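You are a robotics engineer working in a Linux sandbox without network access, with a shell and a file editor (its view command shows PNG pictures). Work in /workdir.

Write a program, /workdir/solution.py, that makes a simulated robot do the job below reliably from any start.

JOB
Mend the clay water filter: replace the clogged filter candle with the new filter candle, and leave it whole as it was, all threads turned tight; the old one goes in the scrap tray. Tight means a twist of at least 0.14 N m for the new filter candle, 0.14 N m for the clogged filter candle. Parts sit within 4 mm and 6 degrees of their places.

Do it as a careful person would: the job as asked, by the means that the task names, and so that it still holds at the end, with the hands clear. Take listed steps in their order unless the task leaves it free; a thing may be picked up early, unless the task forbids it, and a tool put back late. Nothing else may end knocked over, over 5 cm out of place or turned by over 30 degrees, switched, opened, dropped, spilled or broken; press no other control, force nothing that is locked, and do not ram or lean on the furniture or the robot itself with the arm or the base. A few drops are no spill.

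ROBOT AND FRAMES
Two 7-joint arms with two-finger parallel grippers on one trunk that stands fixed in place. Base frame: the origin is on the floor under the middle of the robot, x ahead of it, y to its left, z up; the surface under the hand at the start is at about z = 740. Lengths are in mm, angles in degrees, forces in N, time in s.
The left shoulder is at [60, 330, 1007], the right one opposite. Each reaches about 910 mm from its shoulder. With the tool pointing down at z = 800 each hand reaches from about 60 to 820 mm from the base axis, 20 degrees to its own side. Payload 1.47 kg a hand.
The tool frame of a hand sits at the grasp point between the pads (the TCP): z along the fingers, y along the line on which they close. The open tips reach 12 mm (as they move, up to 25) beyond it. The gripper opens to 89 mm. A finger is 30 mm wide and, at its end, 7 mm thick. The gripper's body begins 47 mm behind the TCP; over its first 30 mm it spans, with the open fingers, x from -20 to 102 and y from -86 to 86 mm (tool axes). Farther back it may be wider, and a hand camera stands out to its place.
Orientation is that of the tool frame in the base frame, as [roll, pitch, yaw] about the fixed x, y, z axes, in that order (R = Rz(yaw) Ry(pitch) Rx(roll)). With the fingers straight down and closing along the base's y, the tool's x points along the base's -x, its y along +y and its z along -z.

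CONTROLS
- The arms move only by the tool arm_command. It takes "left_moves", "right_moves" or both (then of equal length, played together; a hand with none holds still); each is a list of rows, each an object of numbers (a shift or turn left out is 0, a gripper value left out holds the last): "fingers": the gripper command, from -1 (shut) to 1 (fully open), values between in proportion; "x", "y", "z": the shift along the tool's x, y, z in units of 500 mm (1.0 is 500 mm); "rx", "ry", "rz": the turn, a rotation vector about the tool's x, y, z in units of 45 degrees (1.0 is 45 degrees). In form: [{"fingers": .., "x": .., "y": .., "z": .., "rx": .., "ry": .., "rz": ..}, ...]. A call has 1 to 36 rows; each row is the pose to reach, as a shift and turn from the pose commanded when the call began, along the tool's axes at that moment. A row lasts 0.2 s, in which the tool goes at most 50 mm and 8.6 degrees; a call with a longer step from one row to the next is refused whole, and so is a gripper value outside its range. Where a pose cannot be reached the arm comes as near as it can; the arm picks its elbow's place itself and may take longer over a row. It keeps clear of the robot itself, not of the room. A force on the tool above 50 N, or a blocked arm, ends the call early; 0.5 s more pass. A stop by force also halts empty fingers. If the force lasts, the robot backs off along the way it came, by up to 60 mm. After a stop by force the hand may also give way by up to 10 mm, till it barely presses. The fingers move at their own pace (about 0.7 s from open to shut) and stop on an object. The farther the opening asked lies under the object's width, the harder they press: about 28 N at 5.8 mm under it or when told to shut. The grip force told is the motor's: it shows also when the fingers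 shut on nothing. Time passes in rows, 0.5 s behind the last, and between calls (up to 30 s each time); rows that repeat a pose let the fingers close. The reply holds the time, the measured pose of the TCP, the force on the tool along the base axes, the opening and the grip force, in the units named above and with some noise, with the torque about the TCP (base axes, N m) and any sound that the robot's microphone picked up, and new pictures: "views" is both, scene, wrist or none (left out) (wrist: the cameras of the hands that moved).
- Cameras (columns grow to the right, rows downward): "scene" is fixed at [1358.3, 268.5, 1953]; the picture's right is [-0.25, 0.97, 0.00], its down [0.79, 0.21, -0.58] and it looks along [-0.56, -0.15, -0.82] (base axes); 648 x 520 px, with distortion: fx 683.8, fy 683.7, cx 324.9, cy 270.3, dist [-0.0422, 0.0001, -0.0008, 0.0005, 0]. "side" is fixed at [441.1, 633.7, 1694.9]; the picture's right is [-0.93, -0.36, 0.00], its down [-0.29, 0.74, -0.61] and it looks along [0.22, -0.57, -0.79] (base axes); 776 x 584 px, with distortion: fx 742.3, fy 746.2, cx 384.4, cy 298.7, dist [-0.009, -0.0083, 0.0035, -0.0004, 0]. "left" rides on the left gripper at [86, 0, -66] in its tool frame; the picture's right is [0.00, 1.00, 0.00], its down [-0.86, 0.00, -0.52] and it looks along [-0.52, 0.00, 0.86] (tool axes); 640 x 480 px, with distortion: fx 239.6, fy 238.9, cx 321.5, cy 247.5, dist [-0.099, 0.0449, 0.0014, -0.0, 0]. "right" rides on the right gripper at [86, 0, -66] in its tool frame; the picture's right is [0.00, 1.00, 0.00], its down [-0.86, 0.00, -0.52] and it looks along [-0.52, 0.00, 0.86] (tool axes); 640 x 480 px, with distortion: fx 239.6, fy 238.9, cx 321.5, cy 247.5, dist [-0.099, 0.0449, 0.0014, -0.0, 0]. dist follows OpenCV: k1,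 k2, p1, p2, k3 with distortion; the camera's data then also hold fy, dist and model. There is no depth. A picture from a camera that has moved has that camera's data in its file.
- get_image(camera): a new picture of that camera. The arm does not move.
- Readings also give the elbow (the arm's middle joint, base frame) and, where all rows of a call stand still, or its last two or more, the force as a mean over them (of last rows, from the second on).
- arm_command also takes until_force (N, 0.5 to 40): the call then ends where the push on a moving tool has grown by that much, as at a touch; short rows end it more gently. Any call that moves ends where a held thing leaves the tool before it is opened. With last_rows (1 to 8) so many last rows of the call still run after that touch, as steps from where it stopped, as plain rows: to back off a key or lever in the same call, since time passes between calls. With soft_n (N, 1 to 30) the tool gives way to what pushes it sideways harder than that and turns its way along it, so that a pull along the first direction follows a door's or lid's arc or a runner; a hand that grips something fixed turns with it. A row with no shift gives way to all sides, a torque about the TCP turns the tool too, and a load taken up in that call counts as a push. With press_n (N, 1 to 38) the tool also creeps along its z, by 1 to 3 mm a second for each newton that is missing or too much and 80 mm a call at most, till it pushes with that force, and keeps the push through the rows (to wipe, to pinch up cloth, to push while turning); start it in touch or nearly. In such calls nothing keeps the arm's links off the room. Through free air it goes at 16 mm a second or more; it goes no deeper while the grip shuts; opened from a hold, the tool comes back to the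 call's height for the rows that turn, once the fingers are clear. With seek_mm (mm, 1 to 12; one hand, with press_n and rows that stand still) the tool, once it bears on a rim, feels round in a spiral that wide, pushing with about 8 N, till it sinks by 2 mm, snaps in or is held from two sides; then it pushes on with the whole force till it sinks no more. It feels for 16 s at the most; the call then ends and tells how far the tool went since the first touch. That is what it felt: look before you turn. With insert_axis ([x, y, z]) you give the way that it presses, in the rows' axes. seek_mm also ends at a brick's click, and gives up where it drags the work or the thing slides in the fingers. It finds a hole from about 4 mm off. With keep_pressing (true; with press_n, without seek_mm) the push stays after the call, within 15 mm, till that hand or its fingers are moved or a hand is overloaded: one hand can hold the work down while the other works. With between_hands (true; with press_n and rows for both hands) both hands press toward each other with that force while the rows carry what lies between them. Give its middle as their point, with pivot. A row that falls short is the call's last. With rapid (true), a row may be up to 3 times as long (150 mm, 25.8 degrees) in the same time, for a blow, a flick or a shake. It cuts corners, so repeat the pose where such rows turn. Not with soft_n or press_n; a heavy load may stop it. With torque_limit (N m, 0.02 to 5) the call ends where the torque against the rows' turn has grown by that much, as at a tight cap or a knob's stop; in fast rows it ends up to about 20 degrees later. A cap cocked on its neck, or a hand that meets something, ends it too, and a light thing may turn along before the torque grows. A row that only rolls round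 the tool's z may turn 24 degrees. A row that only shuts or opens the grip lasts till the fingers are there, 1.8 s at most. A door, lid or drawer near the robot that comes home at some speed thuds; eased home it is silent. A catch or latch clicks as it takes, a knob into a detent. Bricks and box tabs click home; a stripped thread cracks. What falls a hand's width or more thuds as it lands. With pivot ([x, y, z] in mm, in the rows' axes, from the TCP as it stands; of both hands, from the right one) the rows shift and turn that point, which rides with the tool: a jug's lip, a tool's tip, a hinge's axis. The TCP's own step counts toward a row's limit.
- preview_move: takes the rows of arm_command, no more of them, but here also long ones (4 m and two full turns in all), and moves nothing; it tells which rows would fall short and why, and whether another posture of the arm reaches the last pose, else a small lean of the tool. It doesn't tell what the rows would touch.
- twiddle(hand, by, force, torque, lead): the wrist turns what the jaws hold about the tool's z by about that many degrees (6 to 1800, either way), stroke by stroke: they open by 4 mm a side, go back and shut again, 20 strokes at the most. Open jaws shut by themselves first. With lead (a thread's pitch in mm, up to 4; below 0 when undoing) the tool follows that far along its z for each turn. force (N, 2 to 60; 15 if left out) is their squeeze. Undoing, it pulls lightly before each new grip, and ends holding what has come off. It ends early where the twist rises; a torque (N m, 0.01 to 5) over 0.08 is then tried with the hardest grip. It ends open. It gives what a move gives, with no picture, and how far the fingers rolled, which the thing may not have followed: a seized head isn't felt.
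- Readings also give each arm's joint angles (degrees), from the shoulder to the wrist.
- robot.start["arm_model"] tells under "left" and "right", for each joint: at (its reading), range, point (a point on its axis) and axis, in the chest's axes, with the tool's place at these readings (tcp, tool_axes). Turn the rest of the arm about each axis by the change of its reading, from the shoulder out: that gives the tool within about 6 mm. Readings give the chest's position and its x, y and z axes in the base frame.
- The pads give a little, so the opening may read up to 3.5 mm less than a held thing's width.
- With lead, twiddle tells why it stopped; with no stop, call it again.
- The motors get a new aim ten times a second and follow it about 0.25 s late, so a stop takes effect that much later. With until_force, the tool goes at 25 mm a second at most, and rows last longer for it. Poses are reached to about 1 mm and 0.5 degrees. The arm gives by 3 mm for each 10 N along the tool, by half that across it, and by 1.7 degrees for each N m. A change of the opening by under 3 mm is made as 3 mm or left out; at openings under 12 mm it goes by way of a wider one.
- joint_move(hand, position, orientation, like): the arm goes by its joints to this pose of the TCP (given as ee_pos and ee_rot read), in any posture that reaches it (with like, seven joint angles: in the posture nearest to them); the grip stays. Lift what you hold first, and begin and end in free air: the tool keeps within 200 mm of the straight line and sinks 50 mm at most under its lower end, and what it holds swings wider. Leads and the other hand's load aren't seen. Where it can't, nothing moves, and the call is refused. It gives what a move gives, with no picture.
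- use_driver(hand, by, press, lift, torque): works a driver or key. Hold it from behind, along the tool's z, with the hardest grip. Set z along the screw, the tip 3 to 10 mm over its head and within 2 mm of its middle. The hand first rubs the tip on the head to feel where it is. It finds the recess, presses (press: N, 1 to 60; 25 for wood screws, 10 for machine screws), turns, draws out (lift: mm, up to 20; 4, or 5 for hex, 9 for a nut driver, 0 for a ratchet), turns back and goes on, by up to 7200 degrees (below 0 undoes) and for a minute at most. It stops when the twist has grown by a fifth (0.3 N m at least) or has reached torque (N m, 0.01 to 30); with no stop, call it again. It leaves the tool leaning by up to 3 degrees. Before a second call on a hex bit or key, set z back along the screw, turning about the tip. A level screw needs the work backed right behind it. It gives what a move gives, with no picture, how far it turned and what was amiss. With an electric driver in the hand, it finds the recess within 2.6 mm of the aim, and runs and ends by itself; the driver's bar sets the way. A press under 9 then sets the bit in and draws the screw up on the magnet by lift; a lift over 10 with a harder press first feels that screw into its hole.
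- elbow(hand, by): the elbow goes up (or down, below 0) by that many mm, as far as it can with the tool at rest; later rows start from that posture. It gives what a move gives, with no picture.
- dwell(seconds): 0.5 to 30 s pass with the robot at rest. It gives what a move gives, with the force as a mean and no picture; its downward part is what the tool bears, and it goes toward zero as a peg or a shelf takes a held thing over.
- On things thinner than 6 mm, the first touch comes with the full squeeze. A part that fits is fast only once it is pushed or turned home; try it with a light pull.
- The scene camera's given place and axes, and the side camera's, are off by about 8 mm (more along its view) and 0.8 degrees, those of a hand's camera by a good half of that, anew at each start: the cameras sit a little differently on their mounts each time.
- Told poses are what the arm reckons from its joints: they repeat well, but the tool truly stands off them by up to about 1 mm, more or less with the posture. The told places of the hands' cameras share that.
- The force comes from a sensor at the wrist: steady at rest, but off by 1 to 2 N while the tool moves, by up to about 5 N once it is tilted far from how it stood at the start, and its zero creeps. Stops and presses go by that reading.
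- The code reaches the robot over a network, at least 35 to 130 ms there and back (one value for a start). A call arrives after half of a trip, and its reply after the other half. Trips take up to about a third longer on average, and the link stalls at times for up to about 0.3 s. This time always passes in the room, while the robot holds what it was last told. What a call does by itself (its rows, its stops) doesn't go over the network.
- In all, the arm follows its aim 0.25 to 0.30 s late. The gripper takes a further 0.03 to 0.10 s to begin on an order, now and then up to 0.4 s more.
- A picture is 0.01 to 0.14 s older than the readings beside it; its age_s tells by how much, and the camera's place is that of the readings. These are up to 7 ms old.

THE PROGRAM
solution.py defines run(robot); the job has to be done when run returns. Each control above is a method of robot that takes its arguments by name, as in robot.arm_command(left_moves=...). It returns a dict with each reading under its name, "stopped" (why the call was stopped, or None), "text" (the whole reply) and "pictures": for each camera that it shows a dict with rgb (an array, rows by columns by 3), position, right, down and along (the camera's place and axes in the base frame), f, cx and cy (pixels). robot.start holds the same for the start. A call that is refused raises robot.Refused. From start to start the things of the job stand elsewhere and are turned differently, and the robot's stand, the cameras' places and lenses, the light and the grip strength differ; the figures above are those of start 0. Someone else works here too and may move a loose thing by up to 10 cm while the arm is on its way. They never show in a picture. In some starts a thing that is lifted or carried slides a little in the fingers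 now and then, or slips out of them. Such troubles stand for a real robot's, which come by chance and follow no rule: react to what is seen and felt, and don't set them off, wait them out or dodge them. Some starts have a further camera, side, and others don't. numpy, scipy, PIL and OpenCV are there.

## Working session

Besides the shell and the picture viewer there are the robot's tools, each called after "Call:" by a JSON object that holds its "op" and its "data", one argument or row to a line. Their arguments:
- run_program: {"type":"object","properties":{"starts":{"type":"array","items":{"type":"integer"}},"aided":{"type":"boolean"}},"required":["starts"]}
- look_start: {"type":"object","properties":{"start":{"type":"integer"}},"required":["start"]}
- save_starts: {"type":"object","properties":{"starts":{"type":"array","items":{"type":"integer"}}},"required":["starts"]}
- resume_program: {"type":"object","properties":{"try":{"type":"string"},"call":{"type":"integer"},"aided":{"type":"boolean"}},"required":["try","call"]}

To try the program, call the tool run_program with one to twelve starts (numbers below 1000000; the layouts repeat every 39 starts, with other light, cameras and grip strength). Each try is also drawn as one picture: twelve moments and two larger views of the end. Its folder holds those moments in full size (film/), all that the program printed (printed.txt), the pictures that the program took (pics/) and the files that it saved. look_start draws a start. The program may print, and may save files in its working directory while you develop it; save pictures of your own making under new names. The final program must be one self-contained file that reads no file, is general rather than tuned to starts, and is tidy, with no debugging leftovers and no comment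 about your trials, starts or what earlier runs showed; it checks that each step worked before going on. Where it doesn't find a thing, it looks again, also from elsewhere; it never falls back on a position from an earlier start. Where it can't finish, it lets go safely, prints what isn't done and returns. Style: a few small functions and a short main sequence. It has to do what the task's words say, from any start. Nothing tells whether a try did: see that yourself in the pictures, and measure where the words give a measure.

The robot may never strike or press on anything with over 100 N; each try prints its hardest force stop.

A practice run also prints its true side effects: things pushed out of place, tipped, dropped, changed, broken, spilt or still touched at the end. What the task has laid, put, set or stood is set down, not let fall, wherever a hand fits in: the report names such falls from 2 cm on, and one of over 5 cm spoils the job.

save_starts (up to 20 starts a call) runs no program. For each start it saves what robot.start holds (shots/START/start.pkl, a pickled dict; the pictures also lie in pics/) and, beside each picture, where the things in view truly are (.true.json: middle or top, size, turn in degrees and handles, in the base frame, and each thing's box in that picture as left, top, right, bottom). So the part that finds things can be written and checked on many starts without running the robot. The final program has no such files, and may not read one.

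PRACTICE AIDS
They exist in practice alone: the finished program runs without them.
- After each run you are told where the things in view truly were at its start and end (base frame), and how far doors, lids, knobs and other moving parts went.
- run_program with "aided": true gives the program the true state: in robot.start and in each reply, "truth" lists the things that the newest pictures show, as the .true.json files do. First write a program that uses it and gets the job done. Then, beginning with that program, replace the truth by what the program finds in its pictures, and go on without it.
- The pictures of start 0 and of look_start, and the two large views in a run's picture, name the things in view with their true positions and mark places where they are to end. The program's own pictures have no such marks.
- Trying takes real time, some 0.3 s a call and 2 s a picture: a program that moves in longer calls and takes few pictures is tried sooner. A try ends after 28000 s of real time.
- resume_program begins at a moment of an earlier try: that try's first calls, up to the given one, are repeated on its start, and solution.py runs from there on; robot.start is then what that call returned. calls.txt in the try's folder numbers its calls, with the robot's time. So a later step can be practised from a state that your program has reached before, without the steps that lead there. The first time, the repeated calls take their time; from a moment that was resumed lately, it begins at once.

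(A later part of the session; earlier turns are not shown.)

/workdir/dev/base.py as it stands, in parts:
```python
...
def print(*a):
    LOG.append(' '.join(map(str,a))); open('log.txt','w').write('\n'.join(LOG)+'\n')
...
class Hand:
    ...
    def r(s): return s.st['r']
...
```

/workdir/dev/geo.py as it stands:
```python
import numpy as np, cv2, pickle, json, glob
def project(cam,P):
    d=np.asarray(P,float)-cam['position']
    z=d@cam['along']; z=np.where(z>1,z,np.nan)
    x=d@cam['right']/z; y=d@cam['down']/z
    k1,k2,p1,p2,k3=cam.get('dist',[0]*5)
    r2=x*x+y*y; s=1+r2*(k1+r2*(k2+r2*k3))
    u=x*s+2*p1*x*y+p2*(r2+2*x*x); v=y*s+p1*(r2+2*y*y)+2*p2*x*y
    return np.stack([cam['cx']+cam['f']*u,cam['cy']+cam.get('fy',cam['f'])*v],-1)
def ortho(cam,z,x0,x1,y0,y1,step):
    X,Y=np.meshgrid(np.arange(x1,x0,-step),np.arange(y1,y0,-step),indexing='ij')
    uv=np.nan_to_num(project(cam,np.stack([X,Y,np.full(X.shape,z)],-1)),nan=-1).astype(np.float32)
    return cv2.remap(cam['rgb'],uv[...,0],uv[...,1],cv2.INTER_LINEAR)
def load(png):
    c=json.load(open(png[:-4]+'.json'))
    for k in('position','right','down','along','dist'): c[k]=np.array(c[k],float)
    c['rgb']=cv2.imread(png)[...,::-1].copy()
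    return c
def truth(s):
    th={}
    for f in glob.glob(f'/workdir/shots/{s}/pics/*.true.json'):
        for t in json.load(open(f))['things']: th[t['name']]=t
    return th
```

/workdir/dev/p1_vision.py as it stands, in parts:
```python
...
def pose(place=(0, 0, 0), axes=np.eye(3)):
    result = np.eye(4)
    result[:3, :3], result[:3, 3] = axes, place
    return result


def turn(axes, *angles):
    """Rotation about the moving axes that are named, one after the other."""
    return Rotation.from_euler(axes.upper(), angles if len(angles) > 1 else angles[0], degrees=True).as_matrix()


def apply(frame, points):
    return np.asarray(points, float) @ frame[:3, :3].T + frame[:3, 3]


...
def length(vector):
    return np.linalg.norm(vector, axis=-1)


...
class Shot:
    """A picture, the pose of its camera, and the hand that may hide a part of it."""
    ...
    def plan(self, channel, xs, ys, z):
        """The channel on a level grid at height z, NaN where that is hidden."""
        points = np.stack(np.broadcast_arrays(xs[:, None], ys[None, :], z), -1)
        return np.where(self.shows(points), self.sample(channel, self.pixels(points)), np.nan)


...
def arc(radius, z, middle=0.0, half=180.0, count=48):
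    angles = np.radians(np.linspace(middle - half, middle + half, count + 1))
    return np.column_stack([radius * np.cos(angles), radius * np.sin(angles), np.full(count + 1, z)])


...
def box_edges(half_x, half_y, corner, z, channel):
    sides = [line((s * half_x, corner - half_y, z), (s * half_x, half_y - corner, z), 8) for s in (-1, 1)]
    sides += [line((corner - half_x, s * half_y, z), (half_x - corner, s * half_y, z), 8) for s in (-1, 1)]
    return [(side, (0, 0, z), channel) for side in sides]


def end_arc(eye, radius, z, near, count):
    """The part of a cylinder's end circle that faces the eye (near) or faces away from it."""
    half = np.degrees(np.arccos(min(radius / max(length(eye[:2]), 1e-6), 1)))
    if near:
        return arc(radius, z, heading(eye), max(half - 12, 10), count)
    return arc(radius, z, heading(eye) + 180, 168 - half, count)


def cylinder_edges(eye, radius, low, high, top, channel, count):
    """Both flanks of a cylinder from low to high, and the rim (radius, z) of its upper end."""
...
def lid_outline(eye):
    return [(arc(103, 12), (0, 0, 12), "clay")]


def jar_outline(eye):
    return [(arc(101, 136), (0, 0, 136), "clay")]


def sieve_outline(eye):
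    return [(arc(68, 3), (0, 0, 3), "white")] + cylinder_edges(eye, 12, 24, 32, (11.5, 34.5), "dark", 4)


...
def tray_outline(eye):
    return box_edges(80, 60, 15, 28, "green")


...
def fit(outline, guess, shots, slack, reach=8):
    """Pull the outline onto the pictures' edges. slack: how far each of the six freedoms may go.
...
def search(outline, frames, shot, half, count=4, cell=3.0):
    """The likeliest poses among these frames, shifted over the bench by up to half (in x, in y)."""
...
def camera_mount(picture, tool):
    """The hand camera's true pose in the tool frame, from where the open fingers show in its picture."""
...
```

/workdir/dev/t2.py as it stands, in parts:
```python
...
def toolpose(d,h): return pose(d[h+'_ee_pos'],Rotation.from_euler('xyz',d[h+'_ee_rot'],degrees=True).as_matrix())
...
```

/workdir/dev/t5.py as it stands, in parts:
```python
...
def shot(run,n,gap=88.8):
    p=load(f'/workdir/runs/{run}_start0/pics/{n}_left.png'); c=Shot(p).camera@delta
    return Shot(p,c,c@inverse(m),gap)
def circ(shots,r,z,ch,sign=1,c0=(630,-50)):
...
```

View /workdir/dev/z.png

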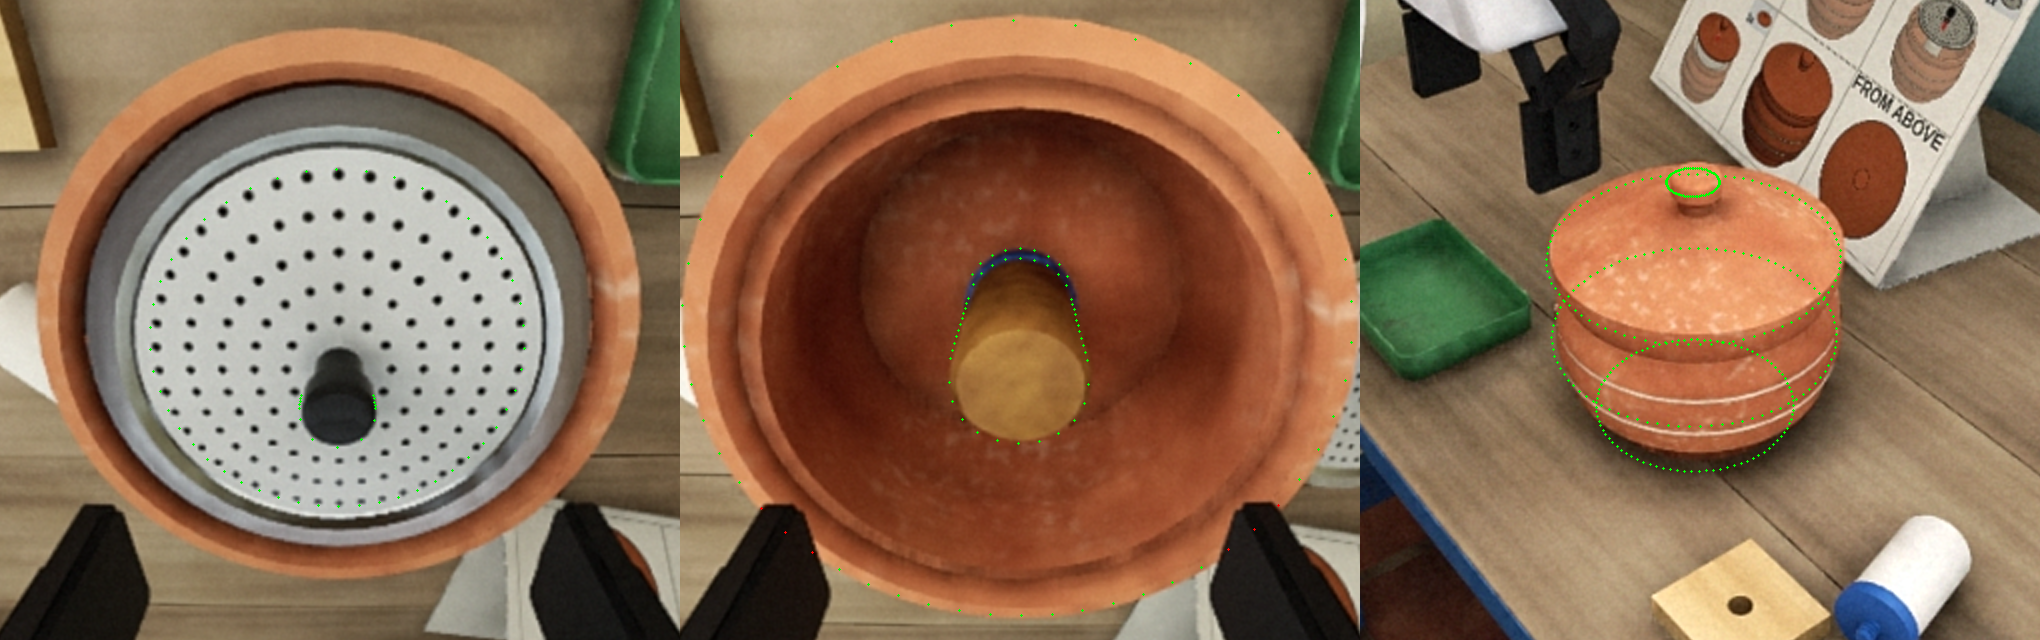

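```bash
cd /workdir/dev; python3 - <<'E'
s=open('p1_vision.py').read()
s=s.replace('''    return [(arc(103, 12), (0, 0, 12), "clay")]''','''    return [(arc(104.5, 12.3), (0, 0, 12), "clay")]''')
s=s.replace('''    return [(arc(101, 136), (0, 0, 136), "clay")]''','''    return [(arc(102.4, 136), (0, 0, 136), "clay")]


def filter_outline(eye):
    """The closed filter as seen aslant from afar."""
    return cylinder_edges(eye, 103, 60, 140, (104, 144), "clay", 16) + [(end_arc(eye, 90, 28, True, 16), (0, 0, 100), "clay")]''')
s=s.replace('arc(68, 3), (0, 0, 3)','arc(73.5, 4), (0, 0, 4)')
s=s.replace('''    return box_edges(80, 60, 15, 28, "green")''','''    rim, foot = box_edges(80, 60, 15, 28, "green"), box_edges(80, 60, 15, 1, "green")
    facing = eye[0] < -80, eye[0] > 80, eye[1] < -60, eye[1] > 60
    return [low if near else high for high, low, near in zip(rim, foot, facing)]''')
open('p1_vision.py','w').write(s)
E
cat > t4.py <<'E'
from t5 import *
circ([shot('003',n) for n in('030','032')]+[shot('004','039',50)],73.5,865,'white')
def best(outline,frames,shot,half,slack):
    return max((fit(outline,g,[shot],slack) for g in search(outline,frames,shot,half,3)),key=lambda r:r[1])
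E={k:[] for k in('lidL','lidR','tray')};t0=time.time();ims=[]
for s,d in enumerate(D):
    th=truth(s); S={}
    for h in('left','right'):
        T=toolpose(d,h); m,q=camera_mount(d['pictures'][h],T); S[h]=Shot(d['pictures'][h],T@m,T,88.8)
    def rec(k,r,tr,off=[0,0,0]):
        e=apply(r[0],off)-tr; E[k].append(np.r_[e,r[1]])
        if length(e[:2])>12 or r[1]<0.4: print(s,k,e,round(r[1],2))
    for h,k in(('left','lidL'),('right','lidR')):
        rec(k,best(filter_outline,[pose([600,0,740])],S[h],(220,300),(10,10,.5,.3,.3,.01)),th['clay lid']['centre'],[0,0,163])
    rec('tray',best(tray_outline,[pose([550,200,740],turn('z',a)) for a in range(0,180,15)],S['left'],(200,300),(10,10,.5,.3,.3,10)),th['scrap']['top'],[0,0,4])
    if s%5==0:
        xs=np.arange(250,950,5.);ys=np.arange(-750,800,5.); j=th['clay lid']['centre']; free=0
        for sh in S.values():
            c=np.stack([sh.plan(k,xs,ys,740) for k in('r','b','light')],-1)
            near=length(np.stack(np.meshgrid(xs-j[0],ys-j[1],indexing='ij'),-1))<330
            dlt=c-np.nanmedian(c[near],0)
            free=free|cv2.medianBlur(((abs(dlt[...,0])<0.06)&(abs(dlt[...,1])<0.09)&(dlt[...,2]<0.27)&(dlt[...,2]>-0.7)).astype(np.uint8),5)
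        ims.append(free[::-1,::-1]*255)
cv2.imwrite('z.png',np.vstack([np.hstack(ims[:4]),np.hstack(ims[4:])]))
for k,v in E.items(): v=np.array(v); print(k,np.median(v,0),1.48*np.median(abs(v-np.median(v,0)),0))
E
python3 t4.py | tail -32
```

```text
clay [631.   -49.51 880.29 104.55] 0.47 [np.float64(0.83), np.float64(0.78), np.float64(0.89)]
    [630.59 -49.4  880.22] 0.83
    [631.1 -49.8 880.5] 0.83
    [631.14 -49.39 880.24] 0.9
clay [630.57 -48.91 876.2  102.39] 0.43 [np.float64(0.7), np.float64(0.76), np.float64(0.82), np.float64(0.74), np.float64(0.85), np.float64(0.83)]
    [629.61 -48.45 876.38] 0.94
    [630.35 -48.85 876.21] 1.0
    [631.07 -48.82 876.4 ] 0.82
    [629.96 -48.66 876.29] 0.81
    [630.54 -48.9  876.05] 0.93
    [630.95 -49.09 876.24] 0.98
white [632.8  -53.05 866.26  69.17] 0.93 [np.float64(1.85), np.float64(1.85), np.float64(2.12)]
    [632.73 -52.04 866.24] 0.6
    [633.14 -52.34 866.32] 0.48
    [632.61 -53.34 866.22] 0.53
white [629.22 -49.49 866.07  72.92] 0.44 [np.float64(1.77), np.float64(1.94), np.float64(1.87)]
    [628.76 -49.17 866.13] 1.0
    [628.93 -49.5  865.95] 0.75
    [629.45 -49.3  866.02] 0.87
33 lidL [15.02 -6.24  0.01] 0.66
lidL [-2.86  1.18 -0.05  0.72] [2.17 1.93 0.08 0.1 ]
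lidR [-4.43 -2.84 -0.06  0.76] [2.17 1.74 0.06 0.05]
tray [ 2.3   0.12 -0.07  0.72] [0.82 1.27 0.02 0.09]
```

View /workdir/dev/z.png

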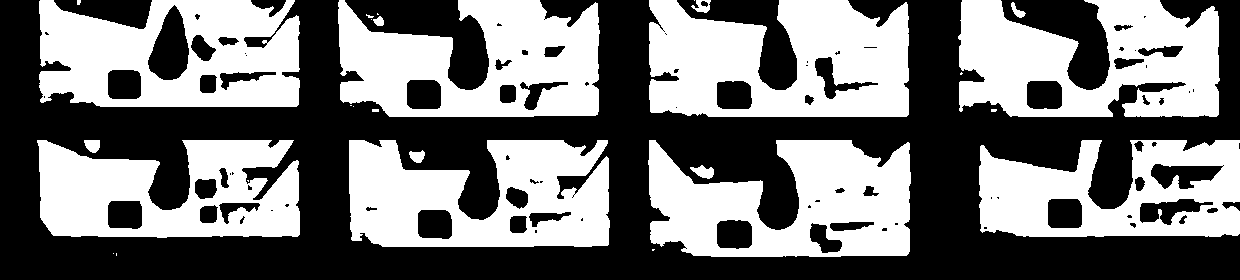

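```bash
cd /workdir; ls; ls dev runs; cat dev/p1_vision.py; nproc; free -g
```

```text
dev
pics
runs
shots
solution.py
start0
dev:
base.py
e1.py
fing.py
geo.py
list.py
m1.png
m2.png
mont.py
p1_vision.py
ref.npy
t1.py
t2.py
t3.py
t4.py
t5.py
z.png
z2.png

runs:
003_start0
004_start0
005_start0
006_start0
"""Replace the filter candle of a clay water filter.

Lengths are in mm, angles in degrees, forces in N. A pose is a 4 x 4 matrix in the base frame.
"""
from itertools import product

import cv2
import numpy as np
from scipy.ndimage import gaussian_filter1d, map_coordinates
from scipy.spatial.transform import Rotation

TABLE = 740.0


# ---------------------------------------------------------------- geometry

def pose(place=(0, 0, 0), axes=np.eye(3)):
    result = np.eye(4)
    result[:3, :3], result[:3, 3] = axes, place
    return result


def turn(axes, *angles):
    """Rotation about the moving axes that are named, one after the other."""
    return Rotation.from_euler(axes.upper(), angles if len(angles) > 1 else angles[0], degrees=True).as_matrix()


def apply(frame, points):
    return np.asarray(points, float) @ frame[:3, :3].T + frame[:3, 3]


def nudge(frame, step):
    """The frame shifted along and turned about its own axes by six numbers."""
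    return frame @ pose(step[:3], Rotation.from_rotvec(step[3:], degrees=True).as_matrix())


def heading(vector):
    return float(np.degrees(np.arctan2(vector[1], vector[0])))


def wrap(angle):
    return (angle + 180) % 360 - 180


def length(vector):
    return np.linalg.norm(vector, axis=-1)


inverse = np.linalg.inv


# ---------------------------------------------------------------- pictures

class Shot:
    """A picture, the pose of its camera, and the hand that may hide a part of it."""

    def __init__(self, picture, camera=None, tool=None, gap=0.0):
        self.picture, self.tool, self.gap = picture, tool, gap
        axes = np.column_stack([picture[key] for key in ("right", "down", "along")])
        self.camera = pose(picture["position"], axes) if camera is None else camera
        rgb = np.asarray(picture["rgb"], np.float32) + 4
        red, green, blue = np.moveaxis(np.log(rgb), 2, 0)
        r, b = red - green, blue - green
        self.channels = {  # each rises by about 1 from the bench's wood to the thing
            "clay": r / 0.25,
            "green": np.minimum(-r, -b) / 0.5,
            "blue": (b - r) / 0.8,
            "white": rgb[..., 2] / 80,
            "ochre": (-b - 1.2 * abs(r - 0.3)) / 0.5,
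            "pine": (green - 2 * b - 1.5 * abs(r - 0.1)) / 0.4,
            "dark": -rgb.mean(axis=2) / 80,
            "r": r, "b": b, "light": green}

    def pixels(self, points):
        local = apply(inverse(self.camera), points)
        depth = np.maximum(local[..., 2], 1.0)
        x, y = np.clip(local[..., 0] / depth, -3, 3), np.clip(local[..., 1] / depth, -3, 3)
        k1, k2, p1, p2, k3 = self.picture.get("dist", np.zeros(5))
        rr = x * x + y * y
        scale = 1 + rr * (k1 + rr * (k2 + rr * k3))
        u = x * scale + 2 * p1 * x * y + p2 * (rr + 2 * x * x)
        v = y * scale + p1 * (rr + 2 * y * y) + 2 * p2 * x * y
        f = self.picture["f"]
        return np.stack([self.picture["cx"] + f * u, self.picture["cy"] + self.picture.get("fy", f) * v], -1)

    def shows(self, points):
        """Which points are in the picture and not behind the camera's own gripper."""
        rows, columns = self.channels["r"].shape
        pixels = self.pixels(points)
        seen = ((pixels > 3) & (pixels < [columns - 4, rows - 4])).all(-1)
        if self.tool is not None:
            eye = apply(inverse(self.tool), self.camera[:3, 3])
            rays = apply(inverse(self.tool), points) - eye
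            for x in (-16, 0, 16):
                share = (x - eye[0]) / np.minimum(rays[..., 0], -1e-6)
                y, z = abs(eye[1] + share * rays[..., 1]), eye[2] + share * rays[..., 2]
                finger = (z < tip_reach(self.gap) + 2) & (y > self.gap / 2 - 2) & (y < self.gap / 2 + 12 + np.maximum(-15 - z, 0) * 2)
                seen &= ~((share < 1) & (finger | (z < -40)))
        return seen

    def sample(self, channel, pixels):
        return map_coordinates(self.channels[channel], [pixels[..., 1], pixels[..., 0]], order=1, mode="nearest")

    def plan(self, channel, xs, ys, z):
        """The channel on a level grid at height z, NaN where that is hidden."""
        points = np.stack(np.broadcast_arrays(xs[:, None], ys[None, :], z), -1)
        return np.where(self.shows(points), self.sample(channel, self.pixels(points)), np.nan)


def tip_reach(gap):
    """How far the finger tips reach beyond the TCP at this opening."""
    return 25.0 - 13.5 * (gap / 89.0) ** 2.4


# ---------------------------------------------------------------- outlines
# An outline function takes the eye's place in the thing's own frame and lists its edges:
# (a chain of points, a point on the side where the channel is higher, the channel).

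def arc(radius, z, middle=0.0, half=180.0, count=48):
    angles = np.radians(np.linspace(middle - half, middle + half, count + 1))
    return np.column_stack([radius * np.cos(angles), radius * np.sin(angles), np.full(count + 1, z)])


def line(start, end, count):
    return np.linspace(start, end, count + 1)


def box_edges(half_x, half_y, corner, z, channel):
    sides = [line((s * half_x, corner - half_y, z), (s * half_x, half_y - corner, z), 8) for s in (-1, 1)]
    sides += [line((corner - half_x, s * half_y, z), (half_x - corner, s * half_y, z), 8) for s in (-1, 1)]
    return [(side, (0, 0, z), channel) for side in sides]


def end_arc(eye, radius, z, near, count):
    """The part of a cylinder's end circle that faces the eye (near) or faces away from it."""
    half = np.degrees(np.arccos(min(radius / max(length(eye[:2]), 1e-6), 1)))
    if near:
        return arc(radius, z, heading(eye), max(half - 12, 10), count)
    return arc(radius, z, heading(eye) + 180, 168 - half, count)


def cylinder_edges(eye, radius, low, high, top, channel, count):
    """Both flanks of a cylinder from low to high, and the rim (radius, z) of its upper end."""
    half = np.degrees(np.arccos(min(radius / max(length(eye[:2]), 1e-6), 1)))
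    inner = (0, 0, (low + high) / 2)
    flanks = zip(arc(radius, low, heading(eye), half, 1), arc(radius, high, heading(eye), half, 1))
    return [(line(a, b, count), inner, channel) for a, b in flanks] + [
        (end_arc(eye, *top, eye[2] < top[1], count), (0, 0, low), channel)]


def candle_outline(eye, channel="white"):
    """Origin under the middle of the blue base, z up along the body."""
    return cylinder_edges(eye, 25, 16, 78, (23.8, 85), channel, 10) + [
        (end_arc(eye, 25 if eye[2] > 10 else 27, 10, True, 8), (0, 0, -60), "blue"),
        (end_arc(eye, 27, 0, eye[2] > 0, 8), (0, 0, 60), "blue")]


def old_candle_outline(eye):
    return candle_outline(eye, "ochre")


def lid_outline(eye):
    return [(arc(104.5, 12.3), (0, 0, 12), "clay")]


def jar_outline(eye):
    return [(arc(102.4, 136), (0, 0, 136), "clay")]


def filter_outline(eye):
    """The closed filter as seen aslant from afar."""
    return cylinder_edges(eye, 103, 60, 140, (104, 144), "clay", 16) + [(end_arc(eye, 90, 28, True, 16), (0, 0, 100), "clay")]


def sieve_outline(eye):
    return [(arc(73.5, 4), (0, 0, 4), "white")] + cylinder_edges(eye, 12, 24, 32, (11.5, 34.5), "dark", 4)


def block_outline(eye):
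    return box_edges(40, 40, 2, 18, "pine") + [(arc(7.5, 18, count=12), (0, 0, 18), "dark")]


def tray_outline(eye):
    rim, foot = box_edges(80, 60, 15, 28, "green"), box_edges(80, 60, 15, 1, "green")
    facing = eye[0] < -80, eye[0] > 80, eye[1] < -60, eye[1] > 60
    return [low if near else high for high, low, near in zip(rim, foot, facing)]


FINGER_EDGES = [((-15.2, 44.7, 7.5), (-15.3, 44.7, -19.6), 14), ((-12.2, 44.7, 11.4), (11.8, 44.7, 11.6), 10),
                ((14.7, 47.2, 11.1), (14.7, 50.9, 11.2), 4), ((15.3, 51.7, 7.8), (15.3, 51.7, -1.3), 6),
                ((7.6, 58.3, -2.1), (7.9, 58.2, -22.2), 12), ((7.8, 68.0, -37.4), (7.9, 74.9, -44.7), 10)]
CAMERA_PLACE = np.array([86.0, 0, -66.0])


def fingers_outline(eye):
    """The open fingers in the tool's axes, with the origin at the hand camera."""
    return [(line(a, b, count) * (1, side, 1) - CAMERA_PLACE,
             ((5, side * 48, -12) if a[2] > -30 else (5, side * 60, -40)) - CAMERA_PLACE, "dark")
            for side in (-1, 1) for a, b, count in FINGER_EDGES]


# ---------------------------------------------------------------- finding things

def trace(outline, frame, shot, reach):
    """The outline's visible points, and the pixel, normal and strength of the edge found near each."""
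    steps = np.arange(-reach - 2, reach + 2.1, 0.5)
    found = []
    for chain, inner, channel in outline(apply(inverse(frame), shot.camera[:3, 3])):
        points = (chain[1:] + chain[:-1]) / 2
        points *= np.where(np.ptp(length(chain[:, :2])) < 1e-6, [length(chain[0, :2]) / length(points[0, :2])] * 2 + [1], 1)
        middle = shot.pixels(apply(frame, points))
        normal = np.diff(shot.pixels(apply(frame, chain)), axis=0)[:, ::-1] * (1, -1)
        normal /= np.maximum(length(normal), 1e-9)[:, None]
        normal *= np.sign(((middle - shot.pixels(apply(frame, inner))) * normal).sum(1))[:, None]
        profile = shot.sample(channel, middle[:, None] + steps[:, None] * normal[:, None])
        fall = -gaussian_filter1d(profile, 2.0, order=1, mode="nearest") * 7
        peak = 4 + np.argmax((fall * (1 - 0.4 * (steps / reach) ** 2))[:, 4:-4], axis=1)
        before, at, after = (fall[np.arange(len(peak)), peak + k] for k in (-1, 0, 1))
        offset = steps[peak] + np.clip(0.25 * (after - before) / np.maximum(2 * at - before - after, 1e-6), -0.5, 0.5)
        found.append(np.column_stack([points, middle + offset[:, None] * normal, normal, at])[shot.shows(apply(frame, points))])
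    return np.vstack(found)


def fit(outline, guess, shots, slack, reach=8):
    """Pull the outline onto the pictures' edges. slack: how far each of the six freedoms may go.

    Returns the pose and the share of the visible outline that lies on a clear edge.
    """
    def errors(step):
        frame = nudge(guess, step * slack)
        return np.concatenate([((shot.pixels(apply(frame, mark[:, :3])) - mark[:, 3:5]) * mark[:, 5:7]).sum(1)
                               for shot, mark in zip(shots, marks)])

    slack, step = np.array(slack, float), np.zeros(6)
    for width in np.geomspace(reach, 2.5, 5):
        marks = [trace(outline, nudge(guess, step * slack), shot, width) for shot in shots]
        clear = np.concatenate([mark[:, 7] for mark in marks]) > 0.25
        for _ in range(4):
            error = errors(step)
            slope = np.column_stack([(errors(step + 0.01 * unit) - error) / 0.01 for unit in np.eye(6)])
            weighted = slope.T * clear / (1 + (error / (0.3 * width)) ** 2) ** 2 * (2.5 / width) ** 2
            step -= np.linalg.solve(weighted @ slope + np.eye(6), weighted @ error + step)
    return nudge(guess, step * slack), (clear & (abs(errors(step)) < 1.3)).sum() / max(len(clear), 30)


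def search(outline, frames, shot, half, count=4, cell=3.0):
    """The likeliest poses among these frames, shifted over the bench by up to half (in x, in y)."""
    size = np.round(np.array(half) / cell).astype(int)
    margin = int(125 / cell)
    xs, ys = (frames[0][i, 3] + cell * np.arange(-size[i] - margin, size[i] + margin + 1) for i in (0, 1))
    plans, scores = {}, []

    def view(channel, point):
        key = channel, 3.0 * round(point[2] / 3)
        if key not in plans:
            plans[key] = shot.plan(channel, xs, ys, key[1])
        i, j = margin + np.round((point[:2] - frames[0][:2, 3]) / cell).astype(int)
        return plans[key][i:i + 2 * size[0] + 1, j:j + 2 * size[1] + 1]

    for frame in frames:
        votes = []
        for chain, inner, channel in outline(apply(inverse(frame), shot.camera[:3, 3])):
            for point in chain[1::2]:
                inward = (inner - point) * 5 / length(inner - point)
                votes.append(view(channel, apply(frame, point + inward)) - view(channel, apply(frame, point - inward)))
        scores.append(np.nan_to_num(np.clip(votes, -0.5, 0.8), nan=0.1).mean(0))
    scores, best = np.array(scores), []
    for _ in range(count):
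        k, i, j = np.unravel_index(np.argmax(scores), scores.shape)
        best.append(pose([*(np.array([i, j]) - size) * cell, 0]) @ frames[k])
        scores[:, max(i - 4, 0):i + 5, max(j - 4, 0):j + 5] = -1
    return best


def camera_mount(picture, tool):
    """The hand camera's true pose in the tool frame, from where the open fingers show in its picture."""
    shot, told = Shot(picture), tool @ pose(CAMERA_PLACE)
    shifts = np.array(list(product(np.arange(-18, 19, 1.5), repeat=3)))
    votes = np.zeros(len(shifts))
    for chain, inner, channel in fingers_outline(None):
        for point in chain[1::2]:
            inward = (inner - point) * 4 / length(inner - point)
            inside, outside = (shot.sample(channel, shot.pixels(apply(told, point + side * inward + shifts))) for side in (1, -1))
            votes += np.clip(inside - outside, -0.5, 0.6)
    seen, share = fit(fingers_outline, told @ pose(shifts[np.argmax(votes)]), [shot], (4, 4, 4, 0.3, 0.3, 0.3), 6)
    return inverse(tool) @ told @ inverse(seen) @ shot.camera, share
2
               total        used        free      shared  buff/cache   available
Mem:               3           0           3           0           0           3
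Swap:              0           0           0
```

```bash
cd /workdir; cat dev/base.py; echo -----; cat dev/e1.py; echo ----; cat dev/t2.py; echo ----; cat dev/t4.py; echo ----; cat dev/t5.py; echo; cat dev/geo.py
```

```text
import numpy as np, cv2, json
from scipy.spatial.transform import Rotation as Rot

LOG=[]
def print(*a):
    LOG.append(' '.join(map(str,a))); open('log.txt','w').write('\n'.join(LOG)+'\n')
def down(yaw, tilt=0.0):
    """Tool pointing down with its x at the given yaw; tilt about tool y."""
    return Rot.from_euler('xyz',[180,0,yaw],degrees=True).as_matrix() @ Rot.from_euler('y',tilt,degrees=True).as_matrix()

class Hand:
    def __init__(s, robot, side, st):
        s.robot, s.side, s.st = robot, side, st
    @property
    def r(s): return s.st['r']
    @property
    def p(s): return np.array(s.r[s.side+'_ee_pos'],float)
    @property
    def R(s): return Rot.from_euler('xyz',s.r[s.side+'_ee_rot'],degrees=True).as_matrix()
    @property
    def gap(s): return s.r[s.side+'_finger_gap']
    @property
    def f(s): return np.array(s.r[s.side+'_wrist_force'])
    def log(s,tag=''):
        r=s.r;k=s.side
        LOG.append(f"[{r['time_s']:.0f}] {k[0]} {tag.replace('arm_command','')} p{r[k+'_ee_pos']} r{r[k+'_ee_rot']} F{r[k+'_wrist_force']} M{r[k+'_moment']} g{r[k+'_finger_gap']} {(r['stopped'] or '')[:90]}".replace(', ',' ')); open('log.txt','w').write('\n'.join(LOG)+'\n')
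    def call(s,name,tag='',**kw):
        s.st['r']=getattr(s.robot,name)(**kw); s.log(name+' '+tag)
        extra=[l for l in s.r['text'].split('\n') if not l.startswith(('left_','right_','time_s','chest')) and 'joints allow' not in l]
        if extra and not (len(extra)==1 and extra[0]==s.r['stopped']): LOG.append('    '+str(extra))
        return s.r
    def send(s,rows,tag='',**kw):
        return s.call('arm_command',tag,**{s.side+'_moves':rows},**kw)
    def move(s,p=None,R=None,step=40,turn=8,fingers=None,hold=0,tag='',**kw):
        p=s.p if p is None else np.array(p,float); R=s.R if R is None else R
        while True:
            d=s.R.T@(p-s.p); w=Rot.from_matrix(s.R.T@R).as_rotvec(degrees=True)
            n=max(1,int(np.ceil(max(np.linalg.norm(d)/step,np.linalg.norm(w)/turn))))
            m=min(n,36-hold)
            rows=[dict(zip(('x','y','z','rx','ry','rz'),map(float,np.r_[d/500,w/45]*(i+1)/n))) for i in range(m)]
            rows+= [dict(rows[-1]) for _ in range(hold)]
            if fingers is not None: rows[0]['fingers']=fingers
            r=s.send(rows,tag,**kw)
            if m==n or r['stopped']: return r
    def grip(s,mm):
        return s.send([{'fingers':float(np.clip(mm/44.5-1,-1,1))}]*1,'grip %.1f'%mm)
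    def look(s,cam=None):
        r=s.robot.get_image(camera=cam or s.side)
        if 'truth' in r: s.st['truth']=r['truth']
        return r['pictures'][cam or s.side]

def T(tr,name):
    if isinstance(tr,dict): tr=tr['things']
    for t in tr:
        if t['name']==name: return t
def setup(robot):
    st={'r':robot.start}
    return Hand(robot,'left',st),Hand(robot,'right',st),st

def show(st):
    for t in st['truth']:
        if t['name'] not in('scrap','scrap tray'): print('   T',t['name'],t.get('centre'),t['size'],t['yaw'],t.get('tilt'),t.get('foot_top_z'),{k:v for k,v in t.items() if k not in('name','centre','size','yaw','tilt','foot_top_z')})
-----
def run(robot):
    L,Rr,st=setup(robot)
    j=np.array([630,-49.6])
    def c():
        L.look(); t=T(st['truth'],'clogged filter candle'); u=T(st['truth'],'upper filter jar'); print('   T',t and (t['centre'],t['yaw'],t['tilt']),u and (u['centre'],u['yaw']))
    L.move([j[0],j[1],880],hold=2); c()
    L.move([j[0],j[1]+35,900],hold=2); c()
    for d in [(5,0),(3,0),(2,0),(1,0),(0,0),(0,2),(0,3)]:
        L.move([j[0]+d[0],j[1]+d[1],866],down(130),hold=2); L.move([j[0]+d[0],j[1]+d[1],866],down(130),hold=2)
        L.move([j[0]+d[0],j[1]+d[1],840],until_force=4,step=2,tag=str(d)); c()
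        L.move(L.p+[0,0,12])
    L.move([j[0]+3,j[1]+2,866],down(130),hold=2)
    L.move(L.p-[0,0,20],until_force=3,step=2)
    L.send([{}]*3,press_n=8,seek_mm=5,tag='seek'); print(L.r['text']); c()
    L.call('twiddle',hand='left',by=1800,force=30,lead=3,torque=0.25); c()
    print(robot.preview_move(left_moves=[{'z':-0.2},{'z':-0.8},{'z':-0.1,'rx':2}]))
----
import pickle,time,sys
import p1_vision as V
from p1_vision import *
from geo import truth
np.set_printoptions(precision=2,suppress=True,linewidth=170)
def toolpose(d,h): return pose(d[h+'_ee_pos'],Rotation.from_euler('xyz',d[h+'_ee_rot'],degrees=True).as_matrix())
D=[pickle.load(open(f'/workdir/shots/{s}/start.pkl','rb')) for s in range(40)]
if __name__=='__main__':
  for it in range(3):
    res=[];par=[];sh=[]
    for d in D:
        for h in('left','right'):
            T=toolpose(d,h); m,q=camera_mount(d['pictures'][h],T); sh.append(q)
            nom=inverse(T)@Shot(d['pictures'][h]).camera
            par.append(np.r_[m[:3,3]-[86.3,0,-66],Rotation.from_matrix(m[:3,:3]@nom[:3,:3].T).as_rotvec(degrees=True)])
            s=Shot(d['pictures'][h],T@m); F=T@pose(CAMERA_PLACE)
            row=[]
            for e in fingers_outline(None):
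                mk=trace(lambda eye:[e],F,s,2.5)
                r=((mk[:,3:5]-s.pixels(apply(F,mk[:,:3])))*mk[:,5:7]).sum(1)
                r=np.where(mk[:,7]>0.4,r,np.nan)
                row.append(r if len(r)==len(e[0])-1 else np.full(len(e[0])-1,np.nan))
            res.append(row)
    par=np.array(par); print('mean',par.mean(0),'std',par.std(0),'share',np.percentile(sh,[0,5,50]))
    new=[]
    T=np.eye(4); nomcam=pose([86.3,0,-66],nom[:3,:3]); s=Shot(D[0]['pictures']['left'],nomcam)
    for k,(a,b,n) in enumerate(V.FINGER_EDGES):
        r=np.array([x[k] for x in res]+[x[k+6] for x in res]); md=np.nanmedian(r,0)
        if it==2 or it==0: print(k,md,np.nanstd(r,0).mean().round(2),np.isnan(r).mean().round(2))
        c=np.polyfit((np.arange(n)+.5)/n,md,1); ends=[]
        ax=2 if k in(1,2) else 1
        for P,t in((a,0),(b,1)):
            P=np.array(P,float); tg=s.pixels(b)-s.pixels(a); nn=np.array([tg[1],-tg[0]]); nn/=length(nn); nn*=np.sign((s.pixels(P)-s.pixels([5,48,-12]))@nn)
            P[ax]+=np.polyval(c,t)/((s.pixels(P+np.eye(3)[ax])-s.pixels(P))@nn)
            P[[0,2]]-=par.mean(0)[[0,2]]
            ends.append(tuple(float(x) for x in P.round(1)))
        new.append((*ends,n))
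    V.FINGER_EDGES=new; print(new)
----
from t5 import *
circ([shot('003',n) for n in('030','032')]+[shot('004','039',50)],73.5,865,'white')
def best(outline,frames,shot,half,slack):
    return max((fit(outline,g,[shot],slack) for g in search(outline,frames,shot,half,3)),key=lambda r:r[1])
E={k:[] for k in('lidL','lidR','tray')};t0=time.time();ims=[]
for s,d in enumerate(D):
    th=truth(s); S={}
    for h in('left','right'):
        T=toolpose(d,h); m,q=camera_mount(d['pictures'][h],T); S[h]=Shot(d['pictures'][h],T@m,T,88.8)
    def rec(k,r,tr,off=[0,0,0]):
        e=apply(r[0],off)-tr; E[k].append(np.r_[e,r[1]])
        if length(e[:2])>12 or r[1]<0.4: print(s,k,e,round(r[1],2))
    for h,k in(('left','lidL'),('right','lidR')):
        rec(k,best(filter_outline,[pose([600,0,740])],S[h],(220,300),(10,10,.5,.3,.3,.01)),th['clay lid']['centre'],[0,0,163])
    rec('tray',best(tray_outline,[pose([550,200,740],turn('z',a)) for a in range(0,180,15)],S['left'],(200,300),(10,10,.5,.3,.3,10)),th['scrap']['top'],[0,0,4])
    if s%5==0:
        xs=np.arange(250,950,5.);ys=np.arange(-750,800,5.); j=th['clay lid']['centre']; free=0
        for sh in S.values():
            c=np.stack([sh.plan(k,xs,ys,740) for k in('r','b','light')],-1)
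            near=length(np.stack(np.meshgrid(xs-j[0],ys-j[1],indexing='ij'),-1))<330
            dlt=c-np.nanmedian(c[near],0)
            free=free|cv2.medianBlur(((abs(dlt[...,0])<0.06)&(abs(dlt[...,1])<0.09)&(dlt[...,2]<0.27)&(dlt[...,2]>-0.7)).astype(np.uint8),5)
        ims.append(free[::-1,::-1]*255)
cv2.imwrite('z.png',np.vstack([np.hstack(ims[:4]),np.hstack(ims[4:])]))
for k,v in E.items(): v=np.array(v); print(k,np.median(v,0),1.48*np.median(abs(v-np.median(v,0)),0))
----
from t2 import *
from geo import load
from scipy.optimize import least_squares
d=D[0]; T=toolpose(d,'left'); m,q=camera_mount(d['pictures']['left'],T); delta=inverse(Shot(d['pictures']['left']).camera)@T@m
def shot(run,n,gap=88.8):
    p=load(f'/workdir/runs/{run}_start0/pics/{n}_left.png'); c=Shot(p).camera@delta
    return Shot(p,c,c@inverse(m),gap)
def circ(shots,r,z,ch,sign=1,c0=(630,-50)):
    v=np.array([*c0,z,r],float)
    for reach in(6,3,3):
        mk=[trace(lambda e:[(arc(v[3],0),(0,0,0),ch)],pose(v[:3]),s,reach) for s in shots]; r0=v[3]
        f=lambda w:np.concatenate([((s.pixels(k[:,:3]*w[3]/r0+w[:3])-k[:,3:5])*k[:,5:7]).sum(1)*(k[:,7]>.25) for s,k in zip(shots,mk)])
        v=least_squares(f,v,loss='cauchy',f_scale=.5).x
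    print(ch,v,np.median(abs(f(v))).round(2),[np.median(k[:,7]).round(2) for k in mk])
    for s in shots:
        F,q=fit(lambda e:[(arc(v[3],0),(0,0,0),ch)],pose(v[:3]),[s],(10,10,.3,.1,.1,.01)); print('   ',F[:3,3],round(q,2))
circ([shot('003',n) for n in('003','006','008')],103,880,'clay')
circ([shot('003',n) for n in('030','032')]+[shot('004',n) for n in('039','057','059','063')],101,876,'clay')
circ([shot('003',n) for n in('030','032')]+[shot('004','039',50)],68,864,'white')
def draw(s,outline,F):
    im=s.picture['rgb'].copy(); im=cv2.resize(im,None,fx=2,fy=2,interpolation=cv2.INTER_CUBIC)
    for ch,_,_ in outline(apply(inverse(F),s.camera[:3,3])):
        P=apply(F,ch)
        for p,v in zip(s.pixels(P),s.shows(P)): cv2.circle(im,tuple((p*2+.5).round().astype(int)),1,(0,255,0) if v else (255,0,0),-1)
    return im
if __name__=='__main__':
    s=shot('003','032'); a=draw(s,sieve_outline,pose([630,-50,861]))[100:740,300:980]
    s=shot('004','059'); b=draw(s,lambda e:old_candle_outline(e)+[(c-[0,0,32],0,0) for c,_,_ in jar_outline(e)],pose([630,-50,772]))[100:740,300:980]
    d=D[16]; s=Shot(d['pictures']['scene']); c=draw(s,lambda e:[(arc(r,z,count=90),0,0) for r,z in[(75,0),(104,70),(103,140),(18,198)]],pose([580,0,740]))[300:940,300:980]
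    cv2.imwrite('z.png',np.hstack([a,b,c])[...,::-1])

import numpy as np, cv2, pickle, json, glob
def project(cam,P):
    d=np.asarray(P,float)-cam['position']
    z=d@cam['along']; z=np.where(z>1,z,np.nan)
    x=d@cam['right']/z; y=d@cam['down']/z
    k1,k2,p1,p2,k3=cam.get('dist',[0]*5)
    r2=x*x+y*y; s=1+r2*(k1+r2*(k2+r2*k3))
    u=x*s+2*p1*x*y+p2*(r2+2*x*x); v=y*s+p1*(r2+2*y*y)+2*p2*x*y
    return np.stack([cam['cx']+cam['f']*u,cam['cy']+cam.get('fy',cam['f'])*v],-1)
def ortho(cam,z,x0,x1,y0,y1,step):
    X,Y=np.meshgrid(np.arange(x1,x0,-step),np.arange(y1,y0,-step),indexing='ij')
    uv=np.nan_to_num(project(cam,np.stack([X,Y,np.full(X.shape,z)],-1)),nan=-1).astype(np.float32)
    return cv2.remap(cam['rgb'],uv[...,0],uv[...,1],cv2.INTER_LINEAR)
def load(png):
    c=json.load(open(png[:-4]+'.json'))
    for k in('position','right','down','along','dist'): c[k]=np.array(c[k],float)
    c['rgb']=cv2.imread(png)[...,::-1].copy()
    return c
def truth(s):
    th={}
    for f in glob.glob(f'/workdir/shots/{s}/pics/*.true.json'):
        for t in json.load(open(f))['things']: th[t['name']]=t
    return th
```

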